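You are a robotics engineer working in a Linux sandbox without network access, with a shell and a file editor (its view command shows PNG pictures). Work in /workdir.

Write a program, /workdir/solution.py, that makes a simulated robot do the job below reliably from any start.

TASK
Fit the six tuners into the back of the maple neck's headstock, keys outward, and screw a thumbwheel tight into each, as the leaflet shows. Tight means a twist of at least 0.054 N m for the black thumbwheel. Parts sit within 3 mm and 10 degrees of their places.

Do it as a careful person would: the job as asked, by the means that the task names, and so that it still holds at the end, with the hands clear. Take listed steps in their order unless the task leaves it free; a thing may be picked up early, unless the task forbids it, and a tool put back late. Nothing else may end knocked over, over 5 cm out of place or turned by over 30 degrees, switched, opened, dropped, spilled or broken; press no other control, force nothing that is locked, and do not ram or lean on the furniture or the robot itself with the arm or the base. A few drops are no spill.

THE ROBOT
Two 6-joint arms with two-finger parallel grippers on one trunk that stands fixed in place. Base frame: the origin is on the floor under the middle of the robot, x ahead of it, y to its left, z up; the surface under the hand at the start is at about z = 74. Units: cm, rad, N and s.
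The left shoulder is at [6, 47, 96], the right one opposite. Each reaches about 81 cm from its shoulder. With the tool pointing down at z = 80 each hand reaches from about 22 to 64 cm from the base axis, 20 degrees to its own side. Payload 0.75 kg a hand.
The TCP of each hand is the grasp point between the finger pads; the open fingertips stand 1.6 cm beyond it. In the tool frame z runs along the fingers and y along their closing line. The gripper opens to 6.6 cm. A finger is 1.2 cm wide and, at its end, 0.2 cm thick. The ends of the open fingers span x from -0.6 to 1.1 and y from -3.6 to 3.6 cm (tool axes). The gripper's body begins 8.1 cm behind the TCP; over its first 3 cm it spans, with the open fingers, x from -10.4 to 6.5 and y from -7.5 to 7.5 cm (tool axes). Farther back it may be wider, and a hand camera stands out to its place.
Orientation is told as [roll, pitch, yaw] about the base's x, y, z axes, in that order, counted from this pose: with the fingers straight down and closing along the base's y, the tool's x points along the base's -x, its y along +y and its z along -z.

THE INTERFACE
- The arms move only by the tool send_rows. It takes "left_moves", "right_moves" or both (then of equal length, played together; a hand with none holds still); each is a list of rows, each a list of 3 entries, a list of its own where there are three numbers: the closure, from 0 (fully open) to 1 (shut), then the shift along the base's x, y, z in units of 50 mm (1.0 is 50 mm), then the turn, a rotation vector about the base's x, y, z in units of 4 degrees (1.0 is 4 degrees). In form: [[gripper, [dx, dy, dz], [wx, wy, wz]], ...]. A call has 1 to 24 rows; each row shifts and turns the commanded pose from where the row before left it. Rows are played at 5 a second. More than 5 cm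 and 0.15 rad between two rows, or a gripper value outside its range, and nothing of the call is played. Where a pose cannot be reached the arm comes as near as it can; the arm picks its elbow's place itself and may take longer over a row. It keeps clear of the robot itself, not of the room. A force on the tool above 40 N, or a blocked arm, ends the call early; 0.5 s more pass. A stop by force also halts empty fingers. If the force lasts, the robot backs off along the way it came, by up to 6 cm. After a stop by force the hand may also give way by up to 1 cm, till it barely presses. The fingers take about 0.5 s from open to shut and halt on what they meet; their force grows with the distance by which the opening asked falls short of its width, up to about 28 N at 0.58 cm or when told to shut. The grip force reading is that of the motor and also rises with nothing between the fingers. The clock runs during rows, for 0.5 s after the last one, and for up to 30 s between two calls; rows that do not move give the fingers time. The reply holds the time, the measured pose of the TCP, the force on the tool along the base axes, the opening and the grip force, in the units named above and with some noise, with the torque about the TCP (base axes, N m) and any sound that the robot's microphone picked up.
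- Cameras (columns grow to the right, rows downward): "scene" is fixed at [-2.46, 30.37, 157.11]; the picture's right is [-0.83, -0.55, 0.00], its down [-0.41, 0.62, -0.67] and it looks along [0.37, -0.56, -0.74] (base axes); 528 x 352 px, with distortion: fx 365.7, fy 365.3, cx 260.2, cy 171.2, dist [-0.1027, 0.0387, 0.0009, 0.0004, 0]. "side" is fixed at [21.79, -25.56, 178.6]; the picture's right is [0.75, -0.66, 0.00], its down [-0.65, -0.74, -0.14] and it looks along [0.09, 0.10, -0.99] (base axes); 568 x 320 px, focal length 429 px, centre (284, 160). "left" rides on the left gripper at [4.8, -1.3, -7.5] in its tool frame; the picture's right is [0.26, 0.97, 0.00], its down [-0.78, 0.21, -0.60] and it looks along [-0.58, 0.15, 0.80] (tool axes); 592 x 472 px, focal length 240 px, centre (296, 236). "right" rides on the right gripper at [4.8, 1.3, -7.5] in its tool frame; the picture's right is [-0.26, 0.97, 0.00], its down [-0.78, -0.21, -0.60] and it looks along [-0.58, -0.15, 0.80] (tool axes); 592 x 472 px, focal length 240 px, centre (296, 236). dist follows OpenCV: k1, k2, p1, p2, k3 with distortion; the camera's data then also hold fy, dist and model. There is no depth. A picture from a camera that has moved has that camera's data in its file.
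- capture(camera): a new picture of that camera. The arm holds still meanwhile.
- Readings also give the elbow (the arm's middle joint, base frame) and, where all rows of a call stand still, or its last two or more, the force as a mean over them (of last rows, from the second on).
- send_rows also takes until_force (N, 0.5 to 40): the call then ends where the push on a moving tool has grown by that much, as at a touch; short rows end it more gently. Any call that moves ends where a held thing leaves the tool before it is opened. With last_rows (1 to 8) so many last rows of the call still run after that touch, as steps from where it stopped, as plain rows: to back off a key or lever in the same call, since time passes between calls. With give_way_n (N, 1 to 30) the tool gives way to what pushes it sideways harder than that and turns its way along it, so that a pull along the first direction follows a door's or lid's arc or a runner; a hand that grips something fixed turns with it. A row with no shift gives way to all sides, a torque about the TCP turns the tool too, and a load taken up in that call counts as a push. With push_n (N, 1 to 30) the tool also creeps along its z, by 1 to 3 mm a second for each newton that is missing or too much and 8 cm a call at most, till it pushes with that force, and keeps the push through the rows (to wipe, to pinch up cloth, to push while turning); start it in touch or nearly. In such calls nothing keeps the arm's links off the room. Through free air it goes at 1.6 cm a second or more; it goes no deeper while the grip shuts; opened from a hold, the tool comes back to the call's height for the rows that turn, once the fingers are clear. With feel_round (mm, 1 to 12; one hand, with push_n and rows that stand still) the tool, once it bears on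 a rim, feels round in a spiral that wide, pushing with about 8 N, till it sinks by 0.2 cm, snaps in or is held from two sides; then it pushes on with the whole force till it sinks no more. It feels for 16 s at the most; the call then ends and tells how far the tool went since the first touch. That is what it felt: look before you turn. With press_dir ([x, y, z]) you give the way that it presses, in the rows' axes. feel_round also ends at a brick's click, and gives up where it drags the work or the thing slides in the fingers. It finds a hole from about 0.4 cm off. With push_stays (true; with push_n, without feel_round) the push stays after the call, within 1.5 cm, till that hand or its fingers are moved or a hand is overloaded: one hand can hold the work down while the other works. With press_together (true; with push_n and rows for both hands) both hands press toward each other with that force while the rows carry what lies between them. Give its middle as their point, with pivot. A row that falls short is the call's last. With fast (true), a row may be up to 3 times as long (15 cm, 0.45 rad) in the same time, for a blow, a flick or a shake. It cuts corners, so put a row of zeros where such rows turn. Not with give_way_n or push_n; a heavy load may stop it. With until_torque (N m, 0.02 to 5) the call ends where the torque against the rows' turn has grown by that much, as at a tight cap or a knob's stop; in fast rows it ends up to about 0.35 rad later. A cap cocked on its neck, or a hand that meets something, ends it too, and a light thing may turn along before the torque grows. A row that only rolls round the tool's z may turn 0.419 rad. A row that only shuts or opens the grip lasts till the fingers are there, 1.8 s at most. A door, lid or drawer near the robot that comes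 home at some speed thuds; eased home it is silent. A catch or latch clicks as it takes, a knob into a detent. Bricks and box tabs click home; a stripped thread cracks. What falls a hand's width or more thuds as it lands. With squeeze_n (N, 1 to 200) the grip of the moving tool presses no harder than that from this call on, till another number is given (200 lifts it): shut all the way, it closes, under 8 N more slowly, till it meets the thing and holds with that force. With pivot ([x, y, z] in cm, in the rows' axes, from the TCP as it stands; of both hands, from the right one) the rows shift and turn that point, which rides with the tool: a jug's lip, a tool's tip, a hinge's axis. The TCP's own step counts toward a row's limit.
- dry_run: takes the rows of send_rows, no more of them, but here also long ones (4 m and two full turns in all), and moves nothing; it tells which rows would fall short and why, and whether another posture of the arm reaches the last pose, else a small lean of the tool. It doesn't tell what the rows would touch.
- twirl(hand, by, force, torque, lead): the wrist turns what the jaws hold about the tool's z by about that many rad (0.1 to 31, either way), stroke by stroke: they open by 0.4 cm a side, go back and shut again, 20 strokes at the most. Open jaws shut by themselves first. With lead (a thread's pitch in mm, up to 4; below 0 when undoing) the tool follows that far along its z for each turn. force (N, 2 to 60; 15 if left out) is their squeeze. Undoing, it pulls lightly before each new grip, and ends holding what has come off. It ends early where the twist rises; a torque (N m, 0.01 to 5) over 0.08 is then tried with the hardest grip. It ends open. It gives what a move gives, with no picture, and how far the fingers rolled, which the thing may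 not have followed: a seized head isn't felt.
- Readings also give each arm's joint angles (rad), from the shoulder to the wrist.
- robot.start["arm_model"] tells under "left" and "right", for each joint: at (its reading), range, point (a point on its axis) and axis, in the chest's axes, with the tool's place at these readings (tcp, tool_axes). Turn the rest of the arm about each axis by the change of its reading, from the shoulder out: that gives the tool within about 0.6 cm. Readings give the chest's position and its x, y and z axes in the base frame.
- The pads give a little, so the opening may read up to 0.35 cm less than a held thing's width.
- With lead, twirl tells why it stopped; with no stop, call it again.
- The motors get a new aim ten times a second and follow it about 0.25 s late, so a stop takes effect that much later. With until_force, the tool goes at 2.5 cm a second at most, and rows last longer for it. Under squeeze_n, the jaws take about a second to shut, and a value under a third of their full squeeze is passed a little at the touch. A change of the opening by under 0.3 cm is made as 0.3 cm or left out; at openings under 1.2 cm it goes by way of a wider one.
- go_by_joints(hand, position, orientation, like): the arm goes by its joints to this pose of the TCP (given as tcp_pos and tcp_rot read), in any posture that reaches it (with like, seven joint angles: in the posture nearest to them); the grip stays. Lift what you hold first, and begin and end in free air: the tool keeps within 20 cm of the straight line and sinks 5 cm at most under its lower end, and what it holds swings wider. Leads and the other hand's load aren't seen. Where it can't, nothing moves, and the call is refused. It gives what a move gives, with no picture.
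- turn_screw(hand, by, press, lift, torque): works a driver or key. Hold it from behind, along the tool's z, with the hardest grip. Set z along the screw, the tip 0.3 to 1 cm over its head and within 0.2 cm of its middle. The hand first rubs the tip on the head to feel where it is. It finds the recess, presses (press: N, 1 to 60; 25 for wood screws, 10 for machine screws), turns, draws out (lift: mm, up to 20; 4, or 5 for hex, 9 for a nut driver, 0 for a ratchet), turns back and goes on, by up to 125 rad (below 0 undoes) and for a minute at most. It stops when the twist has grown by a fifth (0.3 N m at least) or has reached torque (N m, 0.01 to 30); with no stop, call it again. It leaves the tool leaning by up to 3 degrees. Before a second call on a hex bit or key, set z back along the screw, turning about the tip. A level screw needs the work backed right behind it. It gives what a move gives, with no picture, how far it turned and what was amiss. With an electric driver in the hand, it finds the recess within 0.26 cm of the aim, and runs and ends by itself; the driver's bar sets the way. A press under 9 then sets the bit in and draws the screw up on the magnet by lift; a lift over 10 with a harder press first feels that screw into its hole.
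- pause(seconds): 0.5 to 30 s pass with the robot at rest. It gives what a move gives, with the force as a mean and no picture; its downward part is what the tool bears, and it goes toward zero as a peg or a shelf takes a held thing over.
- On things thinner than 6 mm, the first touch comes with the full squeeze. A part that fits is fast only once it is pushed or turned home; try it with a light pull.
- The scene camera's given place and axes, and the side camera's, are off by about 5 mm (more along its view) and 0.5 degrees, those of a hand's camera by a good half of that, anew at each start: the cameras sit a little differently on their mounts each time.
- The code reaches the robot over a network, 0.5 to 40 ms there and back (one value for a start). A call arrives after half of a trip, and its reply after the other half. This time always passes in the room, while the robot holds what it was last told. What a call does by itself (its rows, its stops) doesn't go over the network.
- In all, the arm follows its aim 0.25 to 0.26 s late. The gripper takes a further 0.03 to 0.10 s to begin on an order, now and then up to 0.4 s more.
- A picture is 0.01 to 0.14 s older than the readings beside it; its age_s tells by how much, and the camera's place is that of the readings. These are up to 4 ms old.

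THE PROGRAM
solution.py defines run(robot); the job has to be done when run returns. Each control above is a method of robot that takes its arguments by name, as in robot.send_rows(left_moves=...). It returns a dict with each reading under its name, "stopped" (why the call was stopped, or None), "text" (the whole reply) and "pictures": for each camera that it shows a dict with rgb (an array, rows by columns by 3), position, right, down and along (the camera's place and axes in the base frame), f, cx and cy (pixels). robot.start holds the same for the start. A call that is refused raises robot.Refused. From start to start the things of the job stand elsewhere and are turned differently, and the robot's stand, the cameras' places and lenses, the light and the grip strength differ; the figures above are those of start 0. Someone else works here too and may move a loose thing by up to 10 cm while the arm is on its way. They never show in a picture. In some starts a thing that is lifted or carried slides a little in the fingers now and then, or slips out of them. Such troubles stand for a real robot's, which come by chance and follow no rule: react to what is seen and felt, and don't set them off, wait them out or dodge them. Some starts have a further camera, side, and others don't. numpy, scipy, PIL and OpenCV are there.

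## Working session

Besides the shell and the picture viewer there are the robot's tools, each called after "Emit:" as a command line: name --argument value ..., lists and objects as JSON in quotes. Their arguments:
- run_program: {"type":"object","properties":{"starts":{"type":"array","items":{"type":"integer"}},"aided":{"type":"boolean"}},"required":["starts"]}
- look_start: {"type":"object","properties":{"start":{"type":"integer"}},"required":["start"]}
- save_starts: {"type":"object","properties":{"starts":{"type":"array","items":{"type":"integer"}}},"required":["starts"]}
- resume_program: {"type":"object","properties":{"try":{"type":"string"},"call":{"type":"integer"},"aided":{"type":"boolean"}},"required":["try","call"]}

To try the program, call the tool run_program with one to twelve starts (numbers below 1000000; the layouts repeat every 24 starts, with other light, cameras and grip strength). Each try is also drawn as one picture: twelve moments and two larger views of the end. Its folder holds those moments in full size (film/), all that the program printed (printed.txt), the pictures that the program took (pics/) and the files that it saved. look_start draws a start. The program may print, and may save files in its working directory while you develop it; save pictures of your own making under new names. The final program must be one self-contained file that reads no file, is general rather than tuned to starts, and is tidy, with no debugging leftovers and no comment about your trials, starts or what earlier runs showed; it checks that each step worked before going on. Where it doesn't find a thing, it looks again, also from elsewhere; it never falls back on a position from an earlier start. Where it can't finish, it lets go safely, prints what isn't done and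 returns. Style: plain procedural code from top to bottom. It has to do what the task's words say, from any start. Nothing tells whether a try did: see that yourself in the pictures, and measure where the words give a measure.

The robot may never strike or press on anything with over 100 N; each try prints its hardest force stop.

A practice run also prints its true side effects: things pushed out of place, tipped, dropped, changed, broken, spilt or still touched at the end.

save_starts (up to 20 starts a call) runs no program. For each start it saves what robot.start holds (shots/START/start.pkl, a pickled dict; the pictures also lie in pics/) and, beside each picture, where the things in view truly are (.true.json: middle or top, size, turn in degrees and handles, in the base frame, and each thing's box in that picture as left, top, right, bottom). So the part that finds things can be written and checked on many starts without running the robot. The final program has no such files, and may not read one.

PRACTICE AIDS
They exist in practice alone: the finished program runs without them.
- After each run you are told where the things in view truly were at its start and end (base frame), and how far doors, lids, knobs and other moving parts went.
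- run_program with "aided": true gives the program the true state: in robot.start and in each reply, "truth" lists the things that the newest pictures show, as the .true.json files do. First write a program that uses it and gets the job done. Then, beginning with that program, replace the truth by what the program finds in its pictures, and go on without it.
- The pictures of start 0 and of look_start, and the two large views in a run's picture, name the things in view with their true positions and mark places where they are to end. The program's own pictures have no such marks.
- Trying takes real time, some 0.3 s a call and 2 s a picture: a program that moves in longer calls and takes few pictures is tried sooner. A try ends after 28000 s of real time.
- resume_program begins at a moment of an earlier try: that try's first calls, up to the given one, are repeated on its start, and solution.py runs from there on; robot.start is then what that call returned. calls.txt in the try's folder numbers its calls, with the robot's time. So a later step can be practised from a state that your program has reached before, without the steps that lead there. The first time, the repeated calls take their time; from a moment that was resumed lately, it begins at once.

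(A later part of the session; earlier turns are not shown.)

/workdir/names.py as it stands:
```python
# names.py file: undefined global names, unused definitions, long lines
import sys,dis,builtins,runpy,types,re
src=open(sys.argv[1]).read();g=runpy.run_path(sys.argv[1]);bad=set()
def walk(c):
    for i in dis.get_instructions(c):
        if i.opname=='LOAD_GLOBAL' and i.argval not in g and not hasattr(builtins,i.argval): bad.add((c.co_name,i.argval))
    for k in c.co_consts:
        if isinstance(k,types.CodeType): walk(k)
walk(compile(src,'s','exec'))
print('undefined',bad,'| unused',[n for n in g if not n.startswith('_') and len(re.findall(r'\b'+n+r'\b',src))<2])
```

```bash
cd /workdir && sed -n 1450,1760p sol.py
```

```text
        point, rot = hand_at(target, arm.held)
        point = point + heights_over(target)[0] * UP
        if np.linalg.norm(point - arm.point) < 1 and angle_between(rot, arm.rot) < 0.15:
            break
        travel(arm, point, rot)
    if target.kind == "wheel" and target.sunk:
        tuner = fit_part(bench.tuners[target.hole], [view], (0.2, 0.2, 0.05, 0.01, 0.01, 0.03))
        if tuner.score > 0.45:
            target.point = np.r_[tuner.point[:2], target.point[2]]
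    return target


def pressing_way(arm):
    """Down and a little inward, since the soft arm yields outward."""
    return unit(about_z(np.radians(bearing(arm, arm.point))) @ [-PRESS_SLANT, 0, -1])


def press_down(arm, rows, **options):
    play(arm, [arm.aim] * rows, press_dir=pressing_way(arm).tolist(), **options)
    relax(arm)


def insert(arm, seat, aim):
    """Lower the held part into its seat; a tuner feels for the hole. False if it hasn't so much as entered."""
    point, rot = hand_at(seat, arm.held)
    point, heights = point + about_z(np.radians(bearing(arm, point))) @ [*aim, 0], heights_over(seat)
    if not move_to(arm, point + heights[1] * UP, rot, 0.06, 0.2):
        return False
    if seat.kind == "wheel":
        glide(arm, point - 0.5 * UP, rot)
        return np.linalg.norm((arm.point - point)[:2]) < 0.5 and -0.4 < (arm.point - point)[2] < 0.17
    move_to(arm, point + heights[2] * UP, rot, 0.08, 0.25)
    for twist in (0, 0, 0.07, -0.07):
        off = arm.point - point
        if not 0.2 < off[2] < 2 or np.linalg.norm(off[:2]) > 0.8 or abs(arm.opening - arm.held.width) > 0.2:
            break
        if twist and off[2] < 0.6:
            glide(arm, *hand_at(new_part(seat.kind, seat.point - 0.4 * UP, about_z(twist) @ seat.rot), arm.held))
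        else:
            press_down(arm, 10, push_n=3, feel_round=2.5)
    off = arm.point - point
    return np.linalg.norm(off[:2]) < 0.7 and -0.4 < off[2] < 1.5


def lay_down(arm, bench, place):
    point, rot = hand_at(place, arm.held)
    if np.linalg.norm(point - arm.point) > 3:
        travel(arm, point + 1.4 * UP, rot)
    if move_to(arm, point + 0.6 * UP, rot, 0.3, 0.3):
        glide(arm, point - 0.2 * UP, rot, 0.3)
    part = held_part(arm)
    part.score = 1
    bench.loose.append(part)
    let_go(arm)


def pick_part(arm, bench, goals):
    """The loose part to take toward one of the goals: one on the headstock, or else the easiest."""
    options = []
    for part in bench.loose:
        in_berth = part.sunk and goals[0].hole is None
        plan = part.kind == goals[0].kind and not in_berth and plan_take(arm, bench, part, goals)
        if plan:
            options.append((plan[3] + 20 * (part.point[2] < FACE_Z - 0.3) + 100 * max(0.72 - belief(part), 0), part))
    return min(options, key=lambda option: option[0])[1] if options else None


def next_move(arm, bench, hole):
    """The part to take for a hole, or None, and the goals to take it toward.

    A tuner that can't get to its hole from where it lies goes by way of a hole in its block.
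    """
    if bench.tuners[hole]:
        choices = [wheel_seats(bench, hole)]
    else:
        seats = [tuner_seat(bench, other) for other in ORDER if other // 3 == hole // 3 and not bench.tuners[other]]
        choices = [seats[:1], berths_for(bench, seats[0].kind), seats[1:]]
    for goals in filter(None, choices):
        part = pick_part(arm, bench, goals)
        if part:
            return part, goals
    return max((part for part in bench.loose if part.kind == choices[0][0].kind), key=belief, default=None), choices[0]


def put_in(arm, bench, goals, target):
    """Set the held part in at a target, or lay it down there, and see what has come of it."""
    for aim in AIMS:
        over = carry(arm, bench, goals, target)
        if over is None:
            arm.held = None
            survey(arm, bench)
            break
        target = over
        if not target.sunk:
            return lay_down(arm, bench, target)
        if insert(arm, target, aim):
            let_go(arm)
            break
        rise(arm, max(target.point[2] + heights_over(target)[0] - held_part(arm).point[2], 0.5))
    else:
        lay_down(arm, bench, free_place(arm, bench))
    if target.hole is not None:
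        review(arm, bench, target.hole)
    elif over:
        bench.berths = [berth for berth in bench.berths if berth is not target]
        inspect(arm, bench, target)


def push_clear(arm, bench, part):
    push = plan_push(arm, bench, part)
    if push:
        start, way, rot = push
        ready = travel(arm, start + 3 * UP, rot, 0) and move_to(arm, start, rot, 0.15, 0.2)
        if ready and glide(arm, start + way, rot, 0.3):
            part.point = part.point + 0.85 * way
        rise(arm, 3)


def bring(arm, bench, hole):
    """Take the next part for a hole one step on its way."""
    known, goals = next_move(arm, bench, hole)
    part = known and inspect(arm, bench, known)
    if part is None:
        if known is None or belief(known) > 0.75:
            survey(arm, bench)
    elif goals[0].hole is not None and is_seated(goals[0], part):
        review(arm, bench, goals[0].hole)
    elif part.kind == known.kind:
        plan = plan_take(arm, bench, part, goals)
        if plan and take(arm, bench, part, *plan[:2]):
            put_in(arm, bench, goals, plan[2])
        elif not part.sunk and (not plan or bench.setbacks % 4 == 3):
            push_clear(arm, bench, part)


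def press_home(arm, bench, tuner):
    """Press on a tuner's dome with the lower edge of the shut fingertips."""
    rots = np.array([leaning(heading, lean) for heading in range(-30, 91, 10) for lean in range(0, 66, 5)])
    points = tuner.point + tuner.rot @ [0, 0, 1.4] - rots @ (np.array([FINGER[0, 2], 0, FINGER[0, 0]]) - PINCH)
    best = pose_costs(arm, obstacles(bench, tuner), points, rots, np.zeros(len(rots))).argmin()
    point, rot = points[best], rots[best]
    if travel(arm, point + 2 * UP, rot, 0) and move_to(arm, point + 0.4 * UP, rot, 0.15, 0.2):
        press_down(arm, 15, push_n=4)
    rise(arm, 2)


def twist_home(arm, bench, tuner, seat):
    """Push a tuner round in its hole, toward where its pin drops in."""
    push = plan_twist(arm, bench, tuner, seat)
    if push:
        points, rot = push
        if travel(arm, points[0] + 2 * UP, rot, 0) and all(move_to(arm, point, rot, 0.1, 0.2) for point in points):
            glide(arm, points[-3], rot)
        rise(arm, 2)


def clear_hole(arm, bench, hole, part):
    """Deal with a part that hangs askew in a hole or lies over it: take it anew, help it home, or push it off."""
    seat = tuner_seat(bench, hole)
    hangs = part.kind == seat.kind and part.rot[2, 2] > 0.9
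    plan = part.kind == seat.kind and plan_take(arm, bench, part, [seat])
    if plan and not (hangs and (bench.setbacks % 3 != 1 or plan[1].width == CORNER_WIDTH)):
        if take(arm, bench, part, *plan[:2]):
            return put_in(arm, bench, [seat], plan[2])
    elif hangs and abs(twist_from(seat, part)) > (0.2 if bench.setbacks % 2 else 0.08):
        twist_home(arm, bench, part, seat)
    elif hangs:
        press_home(arm, bench, part)
    else:
        push_clear(arm, bench, part)
    review(arm, bench, hole)


# ---------------------------------------------------------------- screwing

def turning_pose(middle, hold, heading):
    return hand_at(new_part("wheel", middle, about_z(np.radians(heading + 180))), hold)


def plan_strokes(arm, bench, hole):
    """The grip that gives the longest stroke for the least lean, and the headings that the stroke runs through."""
    middle = tuner_seat(bench, hole).point + WHEEL_HOME * UP
    headings = bearing(arm, middle) + np.arange(90, -91, -5)
    poses = [new_part("wheel", middle, about_z(np.radians(heading + 180))) for heading in headings]
    holds = [hold for hold in GRIPS["wheel"] if hold.rot[0, 0] > 0.3 and hold.width > 1]
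    costs = hold_costs(arm, obstacles(bench, bench.tuners[hole], bench.wheels[hole]), poses, holds, STROKE_GAP)
    options = []
    for hold, column in zip(holds, costs.T):
        for first in range(len(headings)):
            for last in range(first + 2, min(first + 27, len(headings))):
                worth = (last - first) / (2 + column[first:last + 1].max()) / (1.3 - hold.rot[0, 2])
                options.append((worth, hold, headings[first:last + 1]))
    worth, hold, headings = max(options, key=lambda option: option[0])
    return (hold, headings) if worth > 0 else None


def grip_wheel(arm, hold):
    """Grip a thumbwheel in its tuner. If that lifts them, press the tuner's pin back into its hole."""
    level = arm.point[2]
    grip(arm, 0, squeeze_n=SQUEEZE["wheel"])
    if abs(arm.opening - hold.width) < 0.15 and arm.point[2] > level + 0.1:
        glide(arm, arm.point + SEATING_PRESS * pressing_way(arm), step=1)
    return abs(arm.opening - hold.width) < 0.15 and arm.point[2] < level + 0.22


def stroke(arm, middle, hold, headings):
    """Turn a thumbwheel clockwise once through the headings, pressing a little, and swing back over it.

    Returns by how many turns the fingers went round with it, 0 if they didn't get hold of it.
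    """
    point, rot = turning_pose(middle, hold, headings[0])
    if arm.doubt >= 1 or np.linalg.norm(point - arm.point) > 3:
        travel(arm, point + 1.2 * UP, rot, hold.width + STROKE_GAP)
    turned = 0
    if settle(arm, point + 1.2 * UP, rot, 0.25, 0.5) and move_to(arm, point, rot, 0.15, 0.22):
        if grip_wheel(arm, hold) and arm.point[2] > point[2] - 0.4:
            before = arm.rot
            poses = [turning_pose(middle - STROKE_PRESS * UP, hold, heading) for heading in headings[1:]]
            if play(arm, led(arm, joint_path(arm, poses, arm.q[3]))) and abs(arm.opening - hold.width) < 0.15:
                turned = -turn_vector(arm.rot @ before.T)[2] / (2 * np.pi)
        if not turned:
            relax(arm)
        grip(arm, hold.width + STROKE_GAP * (1 if turned else 2))
    if turned:
        back = [(0.6, headings[-1])] + [(1.2, heading) for heading in np.r_[headings[:0:-2], headings[0]]]
        poses = [turning_pose(middle + lift * UP, hold, heading) for lift, heading in back]
        play(arm, led(arm, joint_path(arm, poses, arm.q[3])))
    else:
        rise(arm, 2)
    return turned


def tighten(arm, bench, hole):
    """Screw a thumbwheel to near its stop or, from there, on past it; and see that it has gone down."""
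    if bench.turns[hole] == 0:
        bench.entered[hole] = bench.wheels[hole].point[2]
    plan = plan_strokes(arm, bench, hole)
    middle = np.r_[bench.tuners[hole].point[:2], FACE_Z + WHEEL_HOME + 0.1]
    goal = NEAR_STOP if bench.turns[hole] < NEAR_STOP else PAST_STOP
    while plan and bench.turns[hole] < goal:
        turned = stroke(arm, middle, *plan)
        if turned < 0.01:
            break
        bench.turns[hole] += turned
    review(arm, bench, hole)
    down = max(bench.entered[hole] - 0.1, FACE_Z + WHEEL_HOME + 0.08)
    if bench.turns[hole] >= PAST_STOP and bench.wheels[hole].point[2] > down:
        bench.turns[hole] = 0


# ---------------------------------------------------------------- the job

def new_bench(head):
    """What is known of the work. Berths are the holes in the block that tuners have come out of."""
    return SimpleNamespace(head=head, blocks=[], loose=[], berths=[], tuners=[None] * 6, wheels=[None] * 6,
                           turns=[0] * 6, entered=[0] * 6, surveys=0, setbacks=0, luck=np.random.default_rng(0))


def open_holes(bench):
    """The holes that lack a tuner, then those that lack a tight thumbwheel, in the leaflet's order."""
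    return ([hole for hole in ORDER if bench.tuners[hole] is None]
            + [hole for hole in ORDER if bench.turns[hole] < PAST_STOP])


def next_step(arm, bench):
    hole = open_holes(bench)[0]
    seat = tuner_seat(bench, hole)
    in_the_way = [part for part in bench.loose if overlap(part, seat) and part.point[2] > FACE_Z - 0.5]
    if bench.wheels[hole]:
        tighten(arm, bench, hole)
    elif in_the_way and not bench.tuners[hole]:
        clear_hole(arm, bench, hole, in_the_way[0])
    else:
        bring(arm, bench, hole)
    if not open_holes(bench):
        for hole in ORDER:
            review(arm, bench, hole)


def work(arm, bench):
    """Go on step by step till all is done, or many steps in a row have brought nothing."""
    best = 0
    while open_holes(bench) and bench.setbacks < MOST_SETBACKS:
        next_step(arm, bench)
        progress = len(fitted_parts(bench)) + sum(bench.turns)
        bench.setbacks = 0 if progress > best else bench.setbacks + 1
        best = max(best, progress)


def report(bench):
    for hole in ORDER:
        place = f"{('far', 'near')[hole // 3]} side, hole {hole % 3 + 1} from the nut"
        if bench.tuners[hole] is None:
            print(f"Not done: no tuner in the {place}.")
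        elif bench.turns[hole] < PAST_STOP:
            print(f"Not done: no tight thumbwheel in the {place}.")


def run(robot):
    arm = take_arm(robot)
    home = arm.point, arm.rot
    head = find_headstock(arm)
    if head is None:
        print("Not done: the headstock was not found.")
    else:
        bench = new_bench(head)
        survey(arm, bench)
        work(arm, bench)
        report(bench)
    travel(arm, *home, FULL_OPENING)
```

```bash
cd /workdir && ls runs | tail -14 && python3 t92.py 049 2>&1 | tail -30; cp sol.py solution.py && python3 names.py solution.py && cmp sol.py solution.py && echo installed; grep -n "truth\|open(\|pickle\|imwrite" solution.py
```

```text
047_start200
048_start190
049_start201
049_start202
049_start203
049_start204
049_start205
049_start206
049_start207
049_start208
049_start209
049_start210
049_start211
049_start212
free 755 stops 0 
  radial [-0.05  0.03  0.11  0.2   0.28] side [-0.38 -0.26 -0.1   0.04  0.17] dz [-0.48 -0.15 -0.03  0.08  0.19] 
  z0 [80.22 80.37 80.55 80.71 80.85] z1 [80.14 80.33 80.51 80.68 80.8 ] tilt [0. 0. 1. 4. 6.] hung 0 lift [404 298  45   7   1] f [ 0.83  4.17 17.31 25.92 29.93]
part 39 stops 1 
  radial [-0.01  0.06  0.17  0.23  0.3 ] side [-0.46 -0.38 -0.23 -0.1   0.04] dz [-0.34 -0.26 -0.14 -0.02  0.1 ] 
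  z0 [80.26 80.33 80.52 80.68 80.74] z1 [80.18 80.31 80.39 80.49 80.53] tilt [0. 0. 0. 1. 3.] hung 0 lift [30  9] f [ 4.01  7.21 15.93 26.02 29.45]
slip 300 stops 0 
  radial [-0.08  0.01  0.11  0.26  0.4 ] side [-0.48 -0.33 -0.1   0.07  0.18] dz [-0.6  -0.42 -0.23 -0.02  0.07] 
  z0 [80.3  80.37 80.58 80.79 80.96] z1 [80.1  80.23 80.37 80.46 80.66] tilt [0. 0. 0. 1. 3.] hung 0 lift [235  62   2   1] f [ 1.08  3.62 15.31 24.99 29.92]
early strokes 470 stops 1.0 mean ratio 0.8590928788807966 ratio<.7 49
undefined set() | unused ['run']
installed
```

Emit:
run_program --starts '[213,214,215,216,217,218,219,220,221,222,223,224]' --aided false

```text
start 213: the program ran to its end; ended at 3240 s after 1566 calls; force stops 0; side effects: none; picture: runs/050_start213/film.png
truly, at the start (base frame, cm): treble side tuner middle [34.5, 6.7, 75.3], turned -112.0 degrees; treble side tuner middle [40.5, -5.5, 76.6], turned -90.0 degrees; treble side tuner middle [40.5, -11.0, 76.6], turned -90.0 degrees; bass side tuner middle [27.0, 5.2, 75.3], turned -42.0 degrees; bass side tuner middle [33.1, -5.5, 76.6], turned -90.0 degrees; bass side tuner middle [33.1, -11.0, 76.6], turned -90.0 degrees; black thumbwheel middle [31.9, -22.2, 75.5], turned -108.0 degrees; black thumbwheel middle [29.6, -41.9, 74.8], turned -147.0 degrees; black thumbwheel middle [43.8, -47.9, 74.8], turned -82.0 degrees; black thumbwheel middle [28.4, -18.1, 74.8], turned -147.0 degrees; black thumbwheel middle [45.5, -26.9, 74.8], turned 141.0 degrees; black thumbwheel middle [45.5, -43.8, 74.8], turned -52.0 degrees; tuner block middle [36.8, -5.8, 75.6], turned -90.0 degrees; thumbwheel block middle [36.2, -24.8, 74.8], turned -90.0 degrees; maple guitar neck middle [54.3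, -29.2, 77.6], turned -90.0 degrees; red tape gun middle [45.7, 19.4, 76.9], turned 2.0 degrees
truly, at the end (base frame, cm): treble side tuner middle [58.4, -7.3, 78.0], turned -92.0 degrees; treble side tuner middle [58.4, -3.3, 78.0], turned -91.0 degrees; treble side tuner middle [58.4, 0.7, 78.0], turned -94.0 degrees; bass side tuner middle [50.0, -7.2, 78.0], turned -94.0 degrees; bass side tuner middle [50.0, -3.2, 78.0], turned -94.0 degrees; bass side tuner middle [50.0, 0.8, 78.0], turned -94.0 degrees; black thumbwheel middle [51.5, -7.7, 80.0], turned 62.0 degrees; black thumbwheel middle [51.5, -3.7, 80.0], turned -42.0 degrees; black thumbwheel middle [56.9, 0.3, 80.0], turned 53.0 degrees; black thumbwheel middle [56.9, -3.7, 80.0], turned 117.0 degrees; black thumbwheel middle [56.9, -7.7, 80.0], turned -154.0 degrees; black thumbwheel middle [51.5, 0.3, 80.0], turned 42.0 degrees; thumbwheel block middle [36.2, -24.8, 74.8], turned -91.0 degrees; brown carton right bottom flap middle [34.8, 39.0, 74.4], turned to -0.0 degrees (shut 90.0, open 0.0); brown carton back bottom flap middle [34.4, 42.5, 75.1], turned to 0.0 degrees (shut 90.0, open 0.0); maple guitar neck middle [54.2, -27.9, 77.6], turned -90.0 degrees
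truly, parts that move: brown carton right bottom flap turns from 90 (shut) to 0 (open) degrees: -0 at the start, -0 to -0 on the way, -0 at the end; brown carton back bottom flap turns from 90 (shut) to 0 (open) degrees: 0 at the start, 0 to 0 on the way, 0 at the end; brown carton right wall turns from 90 (shut) to 0 (open) degrees: 2 at the start, 2 to 2 on the way, 2 at the end

start 214: the program ran to its end; ended at 2592 s after 1267 calls; force stops 0; side effects: none; picture: runs/050_start214/film.png
truly, at the start (base frame, cm): treble side tuner middle [40.2, 3.5, 76.6], turned -102.0 degrees; treble side tuner middle [39.1, -1.9, 76.6], turned -102.0 degrees; treble side tuner middle [37.9, -7.2, 76.6], turned -102.0 degrees; bass side tuner middle [33.0, 5.1, 76.6], turned -102.0 degrees; bass side tuner middle [31.9, -0.3, 76.6], turned -102.0 degrees; bass side tuner middle [30.7, -5.7, 76.6], turned -102.0 degrees; black thumbwheel middle [30.0, -31.0, 74.8], turned 178.0 degrees; black thumbwheel middle [30.1, -35.0, 74.8], turned 159.0 degrees; black thumbwheel middle [41.4, -48.1, 74.8], turned 12.0 degrees; black thumbwheel middle [46.0, -36.9, 74.8], turned -41.0 degrees; black thumbwheel middle [46.8, -46.7, 74.8], turned -110.0 degrees; black thumbwheel middle [28.2, -22.7, 74.8], turned -44.0 degrees; tuner block middle [35.4, -1.3, 75.6], turned -102.0 degrees; red tape gun middle [45.7, 19.4, 76.9], turned 2.0 degrees; thumbwheel block middle [38.3, -27.0, 74.8], turned -90.0 degrees; maple guitar neck middle [54.3, -29.2, 77.6], turned -90.0 degrees
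truly, at the end (base frame, cm): treble side tuner middle [58.4, -3.8, 78.0], turned -94.0 degrees; treble side tuner middle [58.5, 0.2, 78.0], turned -94.0 degrees; treble side tuner middle [58.4, -7.8, 78.0], turned -94.0 degrees; bass side tuner middle [50.1, -3.6, 78.0], turned -94.0 degrees; bass side tuner middle [50.1, 0.4, 78.0], turned -94.0 degrees; bass side tuner middle [50.1, -7.6, 78.0], turned -94.0 degrees; black thumbwheel middle [51.5, -8.2, 80.0], turned 48.0 degrees; black thumbwheel middle [51.5, -4.2, 80.0], turned 122.0 degrees; black thumbwheel middle [51.5, -0.2, 80.0], turned 115.0 degrees; black thumbwheel middle [56.9, -4.2, 80.0], turned 58.0 degrees; black thumbwheel middle [56.9, -0.2, 80.0], turned -14.0 degrees; black thumbwheel middle [56.9, -8.2, 80.0], turned -118.0 degrees; thumbwheel block middle [38.3, -27.0, 74.8], turned -90.0 degrees; brown carton right bottom flap middle [34.8, 39.0, 74.4], turned to -0.0 degrees (shut 90.0, open 0.0); maple guitar neck middle [54.2, -28.4, 77.6], turned -90.0 degrees; brown carton back bottom flap middle [34.4, 42.5, 75.1], turned to 0.0 degrees (shut 90.0, open 0.0)
truly, parts that move: brown carton right bottom flap turns from 90 (shut) to 0 (open) degrees: -0 at the start, -0 to -0 on the way, -0 at the end; brown carton back bottom flap turns from 90 (shut) to 0 (open) degrees: 0 at the start, 0 to 0 on the way, 0 at the end; brown carton right wall turns from 90 (shut) to 0 (open) degrees: 2 at the start, 2 to 2 on the way, 2 at the end

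start 215: the program ran to its end; ended at 2893 s after 1474 calls; force stops 0; side effects: none; picture: runs/050_start215/film.png
truly, at the start (base frame, cm): treble side tuner middle [44.1, -1.1, 76.6], turned -97.0 degrees; treble side tuner middle [43.5, -6.6, 76.6], turned -97.0 degrees; treble side tuner middle [42.8, -12.1, 76.6], turned -97.0 degrees; bass side tuner middle [37.9, 7.8, 75.3], turned -92.0 degrees; bass side tuner middle [36.2, -5.7, 76.6], turned -97.0 degrees; bass side tuner middle [35.5, -11.2, 76.6], turned -97.0 degrees; black thumbwheel middle [47.4, -34.2, 74.8], turned 96.0 degrees; black thumbwheel middle [46.4, -29.2, 74.8], turned 60.0 degrees; black thumbwheel middle [35.6, -42.4, 74.8], turned 53.0 degrees; black thumbwheel middle [31.3, -18.4, 74.8], turned -28.0 degrees; black thumbwheel middle [30.2, -25.2, 74.8], turned 61.0 degrees; black thumbwheel middle [38.4, -37.5, 74.8], turned -62.0 degrees; tuner block middle [39.8, -6.3, 75.6], turned -97.0 degrees; thumbwheel block middle [38.3, -27.0, 74.8], turned -90.0 degrees; maple guitar neck middle [54.3, -29.2, 77.6], turned -90.0 degrees; red tape gun middle [45.7, 19.4, 76.9], turned 2.0 degrees
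truly, at the end (base frame, cm): treble side tuner middle [58.6, 0.1, 78.0], turned -90.0 degrees; treble side tuner middle [58.6, -3.9, 78.0], turned -93.0 degrees; treble side tuner middle [58.6, -7.9, 78.0], turned -93.0 degrees; bass side tuner middle [50.3, -7.8, 78.0], turned -91.0 degrees; bass side tuner middle [50.3, 0.3, 78.0], turned -94.0 degrees; bass side tuner middle [50.3, -3.7, 78.0], turned -94.0 degrees; black thumbwheel middle [57.1, -8.3, 80.0], turned 144.0 degrees; black thumbwheel middle [57.1, -0.3, 80.0], turned 154.0 degrees; black thumbwheel middle [51.7, -0.3, 80.0], turned 148.0 degrees; black thumbwheel middle [57.1, -4.3, 80.0], turned 37.0 degrees; black thumbwheel middle [51.7, -8.2, 80.0], turned -116.0 degrees; black thumbwheel middle [51.7, -4.3, 80.0], turned -87.0 degrees; thumbwheel block middle [38.3, -27.0, 74.8], turned -90.0 degrees; maple guitar neck middle [54.3, -28.5, 77.6], turned -90.0 degrees; brown carton right bottom flap middle [34.8, 39.0, 74.4], turned to -0.0 degrees (shut 90.0, open 0.0); brown carton back bottom flap middle [34.4, 42.5, 75.1], turned to 0.0 degrees (shut 90.0, open 0.0)
truly, parts that move: brown carton right bottom flap turns from 90 (shut) to 0 (open) degrees: -0 at the start, -0 to -0 on the way, -0 at the end; brown carton back bottom flap turns from 90 (shut) to 0 (open) degrees: 0 at the start, 0 to 0 on the way, 0 at the end; brown carton right wall turns from 90 (shut) to 0 (open) degrees: 2 at the start, 2 to 2 on the way, 2 at the end

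start 216: the program ran to its end; ended at 2671 s after 1294 calls; force stops 0; side effects: none; picture: runs/050_start216/film.png
truly, at the start (base frame, cm): treble side tuner middle [31.5, 7.7, 75.3], turned -34.0 degrees; treble side tuner middle [40.5, -5.5, 76.6], turned -90.0 degrees; treble side tuner middle [40.5, -11.0, 76.6], turned -90.0 degrees; bass side tuner middle [41.5, 7.4, 75.3], turned -157.0 degrees; bass side tuner middle [33.1, -5.5, 76.6], turned -90.0 degrees; bass side tuner middle [33.1, -11.0, 76.6], turned -90.0 degrees; black thumbwheel middle [29.0, -15.8, 74.8], turned -2.0 degrees; black thumbwheel middle [46.5, -18.2, 74.8], turned -6.0 degrees; black thumbwheel middle [29.2, -19.9, 74.8], turned 170.0 degrees; black thumbwheel middle [29.7, -25.0, 74.8], turned -121.0 degrees; black thumbwheel middle [46.2, -30.8, 74.8], turned 15.0 degrees; black thumbwheel middle [34.4, -41.0, 74.8], turned 170.0 degrees; tuner block middle [36.8, -5.8, 75.6], turned -90.0 degrees; thumbwheel block middle [38.3, -27.0, 74.8], turned -90.0 degrees; red tape gun middle [45.7, 19.4, 76.9], turned 2.0 degrees; maple guitar neck middle [54.3, -29.2, 77.6], turned -90.0 degrees
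truly, at the end (base frame, cm): treble side tuner middle [58.5, -8.0, 78.0], turned -94.0 degrees; treble side tuner middle [58.5, -4.0, 78.0], turned -93.0 degrees; treble side tuner middle [58.5, 0.0, 78.0], turned -94.0 degrees; bass side tuner middle [50.2, -7.8, 78.0], turned -94.0 degrees; bass side tuner middle [50.2, -3.9, 78.0], turned -94.0 degrees; bass side tuner middle [50.2, 0.1, 78.0], turned -91.0 degrees; black thumbwheel middle [57.0, -8.4, 80.0], turned -58.0 degrees; black thumbwheel middle [57.0, -0.4, 80.0], turned 61.0 degrees; black thumbwheel middle [51.6, -0.4, 80.0], turned 87.0 degrees; black thumbwheel middle [51.6, -8.4, 80.0], turned -135.0 degrees; black thumbwheel middle [57.0, -4.4, 80.0], turned 92.0 degrees; black thumbwheel middle [51.6, -4.4, 80.0], turned -105.0 degrees; brown carton right bottom flap middle [34.8, 39.0, 74.4], turned to -0.0 degrees (shut 90.0, open 0.0); thumbwheel block middle [38.3, -27.0, 74.8], turned -90.0 degrees; brown carton back bottom flap middle [34.4, 42.5, 75.1], turned to 0.0 degrees (shut 90.0, open 0.0); maple guitar neck middle [54.3, -28.6, 77.6], turned -90.0 degrees
truly, parts that move: brown carton right bottom flap turns from 90 (shut) to 0 (open) degrees: -0 at the start, -0 to -0 on the way, -0 at the end; brown carton back bottom flap turns from 90 (shut) to 0 (open) degrees: 0 at the start, 0 to 0 on the way, 0 at the end; brown carton right wall turns from 90 (shut) to 0 (open) degrees: 2 at the start, 2 to 2 on the way, 2 at the end

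start 217: the program ran to its end; ended at 2549 s after 1250 calls; force stops 0; side effects: none; picture: runs/050_start217/film.png
truly, at the start (base frame, cm): treble side tuner middle [41.5, 3.9, 76.6], turned -83.0 degrees; treble side tuner middle [42.2, -1.5, 76.6], turned -83.0 degrees; treble side tuner middle [42.8, -7.0, 76.6], turned -83.0 degrees; bass side tuner middle [34.2, 3.1, 76.6], turned -83.0 degrees; bass side tuner middle [34.9, -2.4, 76.6], turned -83.0 degrees; bass side tuner middle [35.5, -7.8, 76.6], turned -83.0 degrees; black thumbwheel middle [28.1, -25.0, 74.8], turned 85.0 degrees; black thumbwheel middle [46.0, -22.6, 74.8], turned 74.0 degrees; black thumbwheel middle [40.6, -18.7, 74.8], turned 134.0 degrees; black thumbwheel middle [39.2, -39.5, 74.8], turned -108.0 degrees; black thumbwheel middle [39.5, -44.3, 74.8], turned 42.0 degrees; black thumbwheel middle [46.9, -34.7, 74.8], turned -142.0 degrees; tuner block middle [38.5, -2.1, 75.6], turned -83.0 degrees; thumbwheel block middle [38.3, -27.0, 74.8], turned -90.0 degrees; maple guitar neck middle [54.3, -29.2, 77.6], turned -90.0 degrees; red tape gun middle [45.7, 19.4, 76.9], turned 2.0 degrees
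truly, at the end (base frame, cm): treble side tuner middle [58.5, -3.9, 78.0], turned -93.0 degrees; treble side tuner middle [58.5, 0.1, 78.0], turned -94.0 degrees; treble side tuner middle [58.5, -7.9, 78.0], turned -94.0 degrees; bass side tuner middle [50.2, -3.8, 78.0], turned -94.0 degrees; bass side tuner middle [50.2, 0.2, 78.0], turned -94.0 degrees; bass side tuner middle [50.1, -7.8, 78.0], turned -94.0 degrees; black thumbwheel middle [51.6, -8.3, 80.0], turned -13.0 degrees; black thumbwheel middle [57.0, -0.3, 80.0], turned 142.0 degrees; black thumbwheel middle [51.6, -4.3, 80.0], turned 110.0 degrees; black thumbwheel middle [51.6, -0.3, 80.0], turned -140.0 degrees; black thumbwheel middle [57.0, -8.3, 80.0], turned 148.0 degrees; black thumbwheel middle [57.0, -4.3, 80.0], turned -57.0 degrees; thumbwheel block middle [38.3, -27.0, 74.8], turned -90.0 degrees; maple guitar neck middle [54.3, -28.6, 77.6], turned -90.0 degrees; brown carton right bottom flap middle [34.8, 39.0, 74.4], turned to -0.0 degrees (shut 90.0, open 0.0); brown carton back bottom flap middle [34.4, 42.5, 75.1], turned to 0.0 degrees (shut 90.0, open 0.0)
truly, parts that move: brown carton right bottom flap turns from 90 (shut) to 0 (open) degrees: -0 at the start, -0 to -0 on the way, -0 at the end; brown carton back bottom flap turns from 90 (shut) to 0 (open) degrees: 0 at the start, 0 to 0 on the way, 0 at the end; brown carton right wall turns from 90 (shut) to 0 (open) degrees: 2 at the start, 2 to 2 on the way, 2 at the end

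start 218: the program ran to its end; ended at 3282 s after 2128 calls; force stops 3, the hardest at 51 N; side effects: none; picture: runs/050_start218/film.png
truly, at the start (base frame, cm): treble side tuner middle [37.0, -1.8, 75.3], turned 96.0 degrees; treble side tuner middle [54.9, 0.3, 76.6], turned -80.0 degrees; treble side tuner middle [55.9, -5.1, 76.6], turned -80.0 degrees; bass side tuner middle [46.7, 4.5, 76.6], turned -80.0 degrees; bass side tuner middle [47.7, -1.0, 76.6], turned -80.0 degrees; bass side tuner middle [47.1, -15.3, 75.3], turned 164.0 degrees; black thumbwheel middle [41.7, -11.6, 74.8], turned 92.0 degrees; black thumbwheel middle [54.3, -40.1, 74.8], turned -78.0 degrees; black thumbwheel middle [54.5, -20.4, 74.8], turned -138.0 degrees; black thumbwheel middle [57.2, -13.0, 74.8], turned 64.0 degrees; black thumbwheel middle [39.4, -37.4, 74.8], turned 108.0 degrees; black thumbwheel middle [55.8, -28.2, 74.8], turned -82.0 degrees; thumbwheel block middle [48.3, -27.0, 74.8], turned -90.0 degrees; maple guitar neck middle [64.3, -29.2, 77.6], turned -90.0 degrees; tuner block middle [51.3, -0.5, 75.6], turned -80.0 degrees; red tape gun middle [55.7, 19.4, 76.9], turned 2.0 degrees
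truly, at the end (base frame, cm): treble side tuner middle [68.3, -8.2, 78.0], turned -88.0 degrees; treble side tuner middle [68.3, -4.2, 78.0], turned -87.0 degrees; treble side tuner middle [68.3, -0.3, 78.0], turned -91.0 degrees; bass side tuner middle [60.0, -0.2, 78.0], turned -93.0 degrees; bass side tuner middle [60.0, -4.3, 78.0], turned -89.0 degrees; bass side tuner middle [60.0, -8.3, 78.0], turned -88.0 degrees; black thumbwheel middle [42.1, -6.9, 74.7], turned -145.0 degrees; black thumbwheel middle [66.9, -0.7, 80.0], turned -53.0 degrees; black thumbwheel middle [47.8, -42.5, 74.7], turned -155.0 degrees; black thumbwheel middle [40.7, -38.1, 74.9], turned 120.0 degrees; black thumbwheel middle [52.4, -41.1, 74.7], turned -107.0 degrees; black thumbwheel middle [43.4, -14.1, 74.8], turned 39.0 degrees; thumbwheel block middle [48.3, -27.0, 74.8], turned -90.0 degrees; maple guitar neck middle [64.2, -28.9, 77.6], turned -90.0 degrees; brown carton back bottom flap middle [44.4, 42.5, 75.1], turned to 0.0 degrees (shut 90.0, open 0.0); brown carton right wall middle [53.3, 39.0, 74.4], turned to 2.0 degrees (shut 90.0, open 0.0)
truly, parts that move: brown carton back bottom flap turns from 90 (shut) to 0 (open) degrees: 0 at the start, 0 to 0 on the way, 0 at the end; brown carton right wall turns from 90 (shut) to 0 (open) degrees: 2 at the start, 2 to 2 on the way, 2 at the end; brown carton right bottom flap turns from 90 (shut) to 0 (open) degrees: -0 at the start, -0 to -0 on the way, -0 at the end
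Not done: no tight thumbwheel in the far side, hole 3 from the nut.
Not done: no tight thumbwheel in the far side, hole 2 from the nut.
Not done: no tight thumbwheel in the far side, hole 1 from the nut.
Not done: no tight thumbwheel in the near side, hole 3 from the nut.
Not done: no tight thumbwheel in the near side, hole 2 from the nut.
Not done: no tight thumbwheel in the near side, hole 1 from the nut.

start 219: the program ran to its end; ended at 2502 s after 1211 calls; force stops 0; side effects: none; picture: runs/050_start219/film.png
truly, at the start (base frame, cm): treble side tuner middle [39.3, 2.8, 76.6], turned -95.0 degrees; treble side tuner middle [38.7, -2.7, 76.6], turned -95.0 degrees; treble side tuner middle [38.2, -8.2, 76.6], turned -95.0 degrees; bass side tuner middle [31.9, 3.5, 76.6], turned -95.0 degrees; bass side tuner middle [31.4, -2.0, 76.6], turned -95.0 degrees; bass side tuner middle [30.9, -7.5, 76.6], turned -95.0 degrees; black thumbwheel middle [29.3, -21.4, 74.8], turned 71.0 degrees; black thumbwheel middle [39.4, -37.8, 74.8], turned -60.0 degrees; black thumbwheel middle [30.3, -16.9, 74.8], turned -54.0 degrees; black thumbwheel middle [47.0, -15.1, 74.8], turned 176.0 degrees; black thumbwheel middle [47.1, -28.5, 74.8], turned -32.0 degrees; black thumbwheel middle [28.7, -28.7, 74.8], turned -87.0 degrees; tuner block middle [35.1, -2.5, 75.6], turned -95.0 degrees; thumbwheel block middle [38.3, -27.0, 74.8], turned -90.0 degrees; maple guitar neck middle [54.3, -29.2, 77.6], turned -90.0 degrees; red tape gun middle [45.7, 19.4, 76.9], turned 2.0 degrees
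truly, at the end (base frame, cm): treble side tuner middle [58.6, 0.0, 78.0], turned -94.0 degrees; treble side tuner middle [58.6, -4.0, 78.0], turned -93.0 degrees; treble side tuner middle [58.6, -8.0, 78.0], turned -94.0 degrees; bass side tuner middle [50.3, 0.2, 78.0], turned -94.0 degrees; bass side tuner middle [50.2, -7.8, 78.0], turned -94.0 degrees; bass side tuner middle [50.3, -3.8, 78.0], turned -94.0 degrees; black thumbwheel middle [51.7, -0.4, 80.0], turned 139.0 degrees; black thumbwheel middle [51.7, -4.4, 80.0], turned -4.0 degrees; black thumbwheel middle [57.1, -8.4, 80.0], turned -95.0 degrees; black thumbwheel middle [57.1, -0.4, 80.0], turned -138.0 degrees; black thumbwheel middle [57.1, -4.4, 80.0], turned 36.0 degrees; black thumbwheel middle [51.7, -8.4, 80.0], turned -81.0 degrees; thumbwheel block middle [38.3, -27.0, 74.8], turned -90.0 degrees; maple guitar neck middle [54.3, -28.6, 77.6], turned -90.0 degrees; brown carton right bottom flap middle [34.8, 39.0, 74.4], turned to -0.0 degrees (shut 90.0, open 0.0); brown carton back bottom flap middle [34.4, 42.5, 75.1], turned to 0.0 degrees (shut 90.0, open 0.0)
truly, parts that move: brown carton right bottom flap turns from 90 (shut) to 0 (open) degrees: -0 at the start, -0 to -0 on the way, -0 at the end; brown carton back bottom flap turns from 90 (shut) to 0 (open) degrees: 0 at the start, 0 to 0 on the way, 0 at the end

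start 220: the program ran to its end; ended at 2598 s after 1318 calls; force stops 0; side effects: none; picture: runs/050_start220/film.png
truly, at the start (base frame, cm): treble side tuner middle [43.1, 3.8, 76.6], turned -88.0 degrees; treble side tuner middle [43.4, -1.7, 76.6], turned -88.0 degrees; treble side tuner middle [43.6, -7.2, 76.6], turned -88.0 degrees; bass side tuner middle [35.8, 3.5, 76.6], turned -88.0 degrees; bass side tuner middle [36.0, -2.0, 76.6], turned -88.0 degrees; bass side tuner middle [36.3, -7.5, 76.6], turned -88.0 degrees; black thumbwheel middle [29.0, -26.9, 74.8], turned -49.0 degrees; black thumbwheel middle [34.0, -29.1, 75.6], turned -123.0 degrees; black thumbwheel middle [46.0, -42.0, 74.8], turned 51.0 degrees; black thumbwheel middle [32.7, -40.8, 74.8], turned -32.0 degrees; black thumbwheel middle [30.6, -15.2, 74.8], turned 65.0 degrees; black thumbwheel middle [47.1, -31.1, 74.8], turned -91.0 degrees; tuner block middle [39.7, -2.0, 75.6], turned -88.0 degrees; thumbwheel block middle [38.3, -27.0, 74.8], turned -90.0 degrees; red tape gun middle [45.7, 19.4, 76.9], turned 2.0 degrees; maple guitar neck middle [54.3, -29.2, 77.6], turned -90.0 degrees
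truly, at the end (base frame, cm): treble side tuner middle [58.6, -7.5, 78.0], turned -94.0 degrees; treble side tuner middle [58.6, 0.5, 78.0], turned -94.0 degrees; treble side tuner middle [58.6, -3.5, 78.0], turned -94.0 degrees; bass side tuner middle [50.2, -7.3, 78.0], turned -95.0 degrees; bass side tuner middle [50.2, -3.4, 78.0], turned -92.0 degrees; bass side tuner middle [50.3, 0.7, 78.0], turned -94.0 degrees; black thumbwheel middle [51.7, 0.1, 80.0], turned 16.0 degrees; black thumbwheel middle [51.7, -7.9, 80.0], turned -30.0 degrees; black thumbwheel middle [57.1, -7.8, 80.0], turned 135.0 degrees; black thumbwheel middle [51.7, -3.9, 80.0], turned -94.0 degrees; black thumbwheel middle [57.1, 0.2, 80.0], turned 131.0 degrees; black thumbwheel middle [57.1, -3.8, 80.0], turned -5.0 degrees; brown carton right bottom flap middle [34.8, 39.0, 74.4], turned to -0.0 degrees (shut 90.0, open 0.0); brown carton back bottom flap middle [34.4, 42.5, 75.1], turned to 0.0 degrees (shut 90.0, open 0.0); thumbwheel block middle [38.5, -27.0, 74.8], turned -90.0 degrees; red tape gun middle [45.7, 19.4, 76.9], turned 2.0 degrees
truly, parts that move: brown carton right bottom flap turns from 90 (shut) to 0 (open) degrees: -0 at the start, -0 to -0 on the way, -0 at the end; brown carton back bottom flap turns from 90 (shut) to 0 (open) degrees: 0 at the start, 0 to 0 on the way, 0 at the end; brown carton back wall turns from 90 (shut) to 0 (open) degrees: 178 at the start, 178 to 178 on the way, 178 at the end; brown carton right wall turns from 90 (shut) to 0 (open) degrees: 2 at the start, 2 to 2 on the way, 2 at the end

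start 221: the program ran to its end; ended at 3172 s after 1585 calls; force stops 2, the hardest at 40 N; side effects: none; picture: runs/050_start221/film.png
truly, at the start (base frame, cm): treble side tuner middle [43.7, 3.1, 75.3], turned -55.0 degrees; treble side tuner middle [43.1, -9.8, 76.6], turned -91.0 degrees; treble side tuner middle [43.0, -15.3, 76.6], turned -91.0 degrees; bass side tuner middle [35.8, -4.2, 76.6], turned -91.0 degrees; bass side tuner middle [35.7, -9.7, 76.6], turned -91.0 degrees; bass side tuner middle [35.7, -15.2, 76.6], turned -91.0 degrees; black thumbwheel middle [46.4, -34.8, 74.8], turned -99.0 degrees; black thumbwheel middle [28.2, -20.1, 74.8], turned 134.0 degrees; black thumbwheel middle [29.1, -31.4, 74.8], turned 58.0 degrees; black thumbwheel middle [29.2, -27.1, 74.8], turned -25.0 degrees; black thumbwheel middle [40.7, -40.3, 74.8], turned -59.0 degrees; black thumbwheel middle [46.9, -45.7, 74.8], turned -71.0 degrees; tuner block middle [39.4, -10.0, 75.6], turned -91.0 degrees; thumbwheel block middle [38.3, -27.0, 74.8], turned -90.0 degrees; maple guitar neck middle [54.3, -29.2, 77.6], turned -90.0 degrees; red tape gun middle [45.7, 19.4, 76.9], turned 2.0 degrees
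truly, at the end (base frame, cm): treble side tuner middle [58.5, -7.8, 78.0], turned -93.0 degrees; treble side tuner middle [58.6, 0.2, 78.0], turned -93.0 degrees; treble side tuner middle [58.5, -3.8, 78.0], turned -92.0 degrees; bass side tuner middle [50.2, 0.3, 78.0], turned -92.0 degrees; bass side tuner middle [50.2, -3.7, 78.0], turned -93.0 degrees; bass side tuner middle [50.2, -7.7, 78.0], turned -93.0 degrees; black thumbwheel middle [51.6, -8.2, 80.0], turned 52.0 degrees; black thumbwheel middle [57.1, -0.1, 80.0], turned 52.0 degrees; black thumbwheel middle [51.6, -0.2, 80.0], turned 143.0 degrees; black thumbwheel middle [57.0, -8.2, 80.0], turned 55.0 degrees; black thumbwheel middle [57.0, -4.2, 80.0], turned 80.0 degrees; black thumbwheel middle [51.6, -4.2, 80.0], turned -3.0 degrees; thumbwheel block middle [38.3, -27.0, 74.8], turned -90.0 degrees; brown carton right bottom flap middle [34.8, 39.0, 74.4], turned to -0.0 degrees (shut 90.0, open 0.0); brown carton back bottom flap middle [34.4, 42.5, 75.1], turned to 0.0 degrees (shut 90.0, open 0.0); maple guitar neck middle [54.3, -28.4, 77.6], turned -90.0 degrees
truly, parts that move: brown carton right bottom flap turns from 90 (shut) to 0 (open) degrees: -0 at the start, -0 to -0 on the way, -0 at the end; brown carton back bottom flap turns from 90 (shut) to 0 (open) degrees: 0 at the start, 0 to 0 on the way, 0 at the end

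start 222: the program ran to its end; ended at 2579 s after 1313 calls; force stops 0; side effects: none; picture: runs/050_start222/film.png
truly, at the start (base frame, cm): treble side tuner middle [44.0, -3.8, 76.6], turned -81.0 degrees; treble side tuner middle [44.9, -9.2, 76.6], turned -81.0 degrees; treble side tuner middle [45.8, -14.7, 76.6], turned -81.0 degrees; bass side tuner middle [36.1, 3.0, 75.3], turned -54.0 degrees; bass side tuner middle [37.7, -10.4, 76.6], turned -81.0 degrees; bass side tuner middle [38.6, -15.9, 76.6], turned -81.0 degrees; black thumbwheel middle [32.1, -12.1, 74.8], turned 132.0 degrees; black thumbwheel middle [44.5, -27.9, 74.8], turned -166.0 degrees; black thumbwheel middle [36.9, -37.6, 74.8], turned -46.0 degrees; black thumbwheel middle [46.3, -23.9, 74.8], turned 81.0 degrees; black thumbwheel middle [26.7, -24.8, 74.8], turned -68.0 degrees; black thumbwheel middle [45.2, -40.8, 74.8], turned -94.0 degrees; tuner block middle [41.3, -10.0, 75.6], turned -81.0 degrees; red tape gun middle [45.7, 19.4, 76.9], turned 2.0 degrees; maple guitar neck middle [54.3, -29.2, 77.6], turned -90.0 degrees; thumbwheel block middle [38.3, -27.0, 74.8], turned -90.0 degrees
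truly, at the end (base frame, cm): treble side tuner middle [58.6, -4.1, 78.0], turned -94.0 degrees; treble side tuner middle [58.6, -0.1, 78.0], turned -94.0 degrees; treble side tuner middle [58.6, -8.1, 78.0], turned -94.0 degrees; bass side tuner middle [50.2, -7.9, 78.0], turned -95.0 degrees; bass side tuner middle [50.2, 0.1, 78.0], turned -94.0 degrees; bass side tuner middle [50.2, -3.9, 78.0], turned -94.0 degrees; black thumbwheel middle [57.1, -4.5, 80.0], turned -159.0 degrees; black thumbwheel middle [57.1, -8.5, 80.0], turned -125.0 degrees; black thumbwheel middle [51.7, -4.5, 80.0], turned 79.0 degrees; black thumbwheel middle [57.1, -0.5, 80.0], turned 36.0 degrees; black thumbwheel middle [51.7, -8.5, 80.0], turned -140.0 degrees; black thumbwheel middle [51.7, -0.5, 80.0], turned -29.0 degrees; maple guitar neck middle [54.3, -28.7, 77.6], turned -90.0 degrees; thumbwheel block middle [38.3, -27.0, 74.8], turned -90.0 degrees; brown carton right bottom flap middle [34.8, 39.0, 74.4], turned to -0.0 degrees (shut 90.0, open 0.0); brown carton back bottom flap middle [34.4, 42.5, 75.1], turned to 0.0 degrees (shut 90.0, open 0.0)
truly, parts that move: brown carton right bottom flap turns from 90 (shut) to 0 (open) degrees: -0 at the start, -0 to -0 on the way, -0 at the end; brown carton back bottom flap turns from 90 (shut) to 0 (open) degrees: 0 at the start, 0 to 0 on the way, 0 at the end

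start 223: the program ran to its end; ended at 4033 s after 2249 calls; force stops 2, the hardest at 40 N; side effects: none; picture: runs/050_start223/film.png
truly, at the start (base frame, cm): treble side tuner middle [52.3, -0.4, 76.6], turned -85.0 degrees; treble side tuner middle [52.8, -5.9, 76.6], turned -85.0 degrees; treble side tuner middle [53.2, -11.4, 76.6], turned -85.0 degrees; bass side tuner middle [47.0, 7.6, 75.3], turned -51.0 degrees; bass side tuner middle [45.5, -6.5, 76.6], turned -85.0 degrees; bass side tuner middle [45.9, -12.0, 76.6], turned -85.0 degrees; black thumbwheel middle [39.1, -23.9, 74.8], turned 156.0 degrees; black thumbwheel middle [39.1, -7.2, 74.8], turned 77.0 degrees; black thumbwheel middle [49.9, -39.1, 74.8], turned -148.0 degrees; black thumbwheel middle [57.1, -25.5, 74.8], turned 150.0 degrees; black thumbwheel middle [51.6, -33.9, 75.5], turned 13.0 degrees; black thumbwheel middle [55.9, -18.6, 74.8], turned 17.0 degrees; tuner block middle [49.1, -6.4, 75.6], turned -85.0 degrees; red tape gun middle [55.6, 19.4, 76.9], turned 2.0 degrees; thumbwheel block middle [48.3, -27.0, 74.8], turned -90.0 degrees; brown carton right bottom flap middle [44.8, 39.0, 74.4], turned to -0.0 degrees (shut 90.0, open 0.0)
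truly, at the end (base frame, cm): treble side tuner middle [68.5, -4.2, 78.0], turned -93.0 degrees; treble side tuner middle [68.5, -8.2, 78.0], turned -94.0 degrees; treble side tuner middle [68.5, -0.2, 78.0], turned -94.0 degrees; bass side tuner middle [60.2, -8.0, 78.0], turned -94.0 degrees; bass side tuner middle [60.1, -4.0, 78.0], turned -94.0 degrees; bass side tuner middle [60.1, 0.0, 78.0], turned -93.0 degrees; black thumbwheel middle [61.6, -4.6, 80.0], turned -116.0 degrees; black thumbwheel middle [67.0, -4.5, 80.0], turned 116.0 degrees; black thumbwheel middle [67.0, -0.5, 80.0], turned 157.0 degrees; black thumbwheel middle [67.0, -8.5, 80.0], turned -136.0 degrees; black thumbwheel middle [61.6, -0.6, 80.0], turned 114.0 degrees; black thumbwheel middle [61.6, -8.6, 80.0], turned 172.0 degrees; thumbwheel block middle [48.2, -27.0, 74.8], turned -91.0 degrees; brown carton right bottom flap middle [44.8, 39.0, 74.4], turned to -0.0 degrees (shut 90.0, open 0.0); brown carton back bottom flap middle [44.4, 42.5, 75.1], turned to 0.0 degrees (shut 90.0, open 0.0); tuner block middle [49.1, -6.4, 75.6], turned -85.0 degrees
truly, parts that move: brown carton right bottom flap turns from 90 (shut) to 0 (open) degrees: -0 at the start, -0 to -0 on the way, -0 at the end; brown carton back bottom flap turns from 90 (shut) to 0 (open) degrees: 0 at the start, 0 to 0 on the way, 0 at the end; brown carton right wall turns from 90 (shut) to 0 (open) degrees: 2 at the start, 2 to 2 on the way, 2 at the end

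start 224: the program ran to its end; ended at 2413 s after 1148 calls; force stops 1, the hardest at 40 N; side effects: none; picture: runs/050_start224/film.png
truly, at the start (base frame, cm): treble side tuner middle [36.4, -0.9, 76.6], turned -72.0 degrees; treble side tuner middle [38.1, -6.1, 76.6], turned -72.0 degrees; treble side tuner middle [39.9, -11.3, 76.6], turned -72.0 degrees; bass side tuner middle [29.4, -3.2, 76.6], turned -72.0 degrees; bass side tuner middle [31.1, -8.4, 76.6], turned -72.0 degrees; bass side tuner middle [36.7, -21.2, 75.3], turned -7.0 degrees; black thumbwheel middle [41.8, -19.8, 74.8], turned -151.0 degrees; black thumbwheel middle [39.2, -50.2, 74.8], turned 156.0 degrees; black thumbwheel middle [31.9, -54.2, 74.8], turned 135.0 degrees; black thumbwheel middle [27.1, -21.9, 74.8], turned 170.0 degrees; black thumbwheel middle [35.9, -44.1, 74.8], turned -82.0 degrees; black thumbwheel middle [37.9, -57.1, 74.8], turned 130.0 degrees; tuner block middle [34.7, -7.4, 75.6], turned -72.0 degrees; red tape gun middle [40.7, 14.4, 76.9], turned 2.0 degrees; maple guitar neck middle [49.3, -34.2, 77.6], turned -90.0 degrees; thumbwheel block middle [33.3, -32.0, 74.8], turned -90.0 degrees
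truly, at the end (base frame, cm): treble side tuner middle [53.6, -9.1, 78.0], turned -94.0 degrees; treble side tuner middle [53.6, -5.1, 78.0], turned -93.0 degrees; treble side tuner middle [53.6, -13.1, 78.0], turned -94.0 degrees; bass side tuner middle [45.3, -4.9, 78.0], turned -94.0 degrees; bass side tuner middle [45.3, -8.9, 78.0], turned -94.0 degrees; bass side tuner middle [45.3, -12.9, 78.0], turned -95.0 degrees; black thumbwheel middle [52.1, -5.4, 80.0], turned -117.0 degrees; black thumbwheel middle [52.1, -13.4, 80.0], turned -150.0 degrees; black thumbwheel middle [46.7, -9.4, 80.0], turned 154.0 degrees; black thumbwheel middle [46.7, -5.4, 80.0], turned 139.0 degrees; black thumbwheel middle [52.1, -9.4, 80.0], turned -6.0 degrees; black thumbwheel middle [46.7, -13.4, 80.0], turned 75.0 degrees; maple guitar neck middle [49.3, -33.7, 77.6], turned -90.0 degrees; brown carton back bottom flap middle [29.4, 37.5, 75.1], turned to 0.0 degrees (shut 90.0, open 0.0); brown carton right bottom flap middle [29.8, 34.0, 74.4], turned to -0.0 degrees (shut 90.0, open 0.0); thumbwheel block middle [33.3, -32.0, 74.8], turned -90.0 degrees
truly, parts that move: brown carton back bottom flap turns from 90 (shut) to 0 (open) degrees: 0 at the start, 0 to 0 on the way, 0 at the end; brown carton right bottom flap turns from 90 (shut) to 0 (open) degrees: -0 at the start, -0 to -0 on the way, -0 at the end; brown carton back wall turns from 90 (shut) to 0 (open) degrees: 178 at the start, 178 to 178 on the way, 178 at the end
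```

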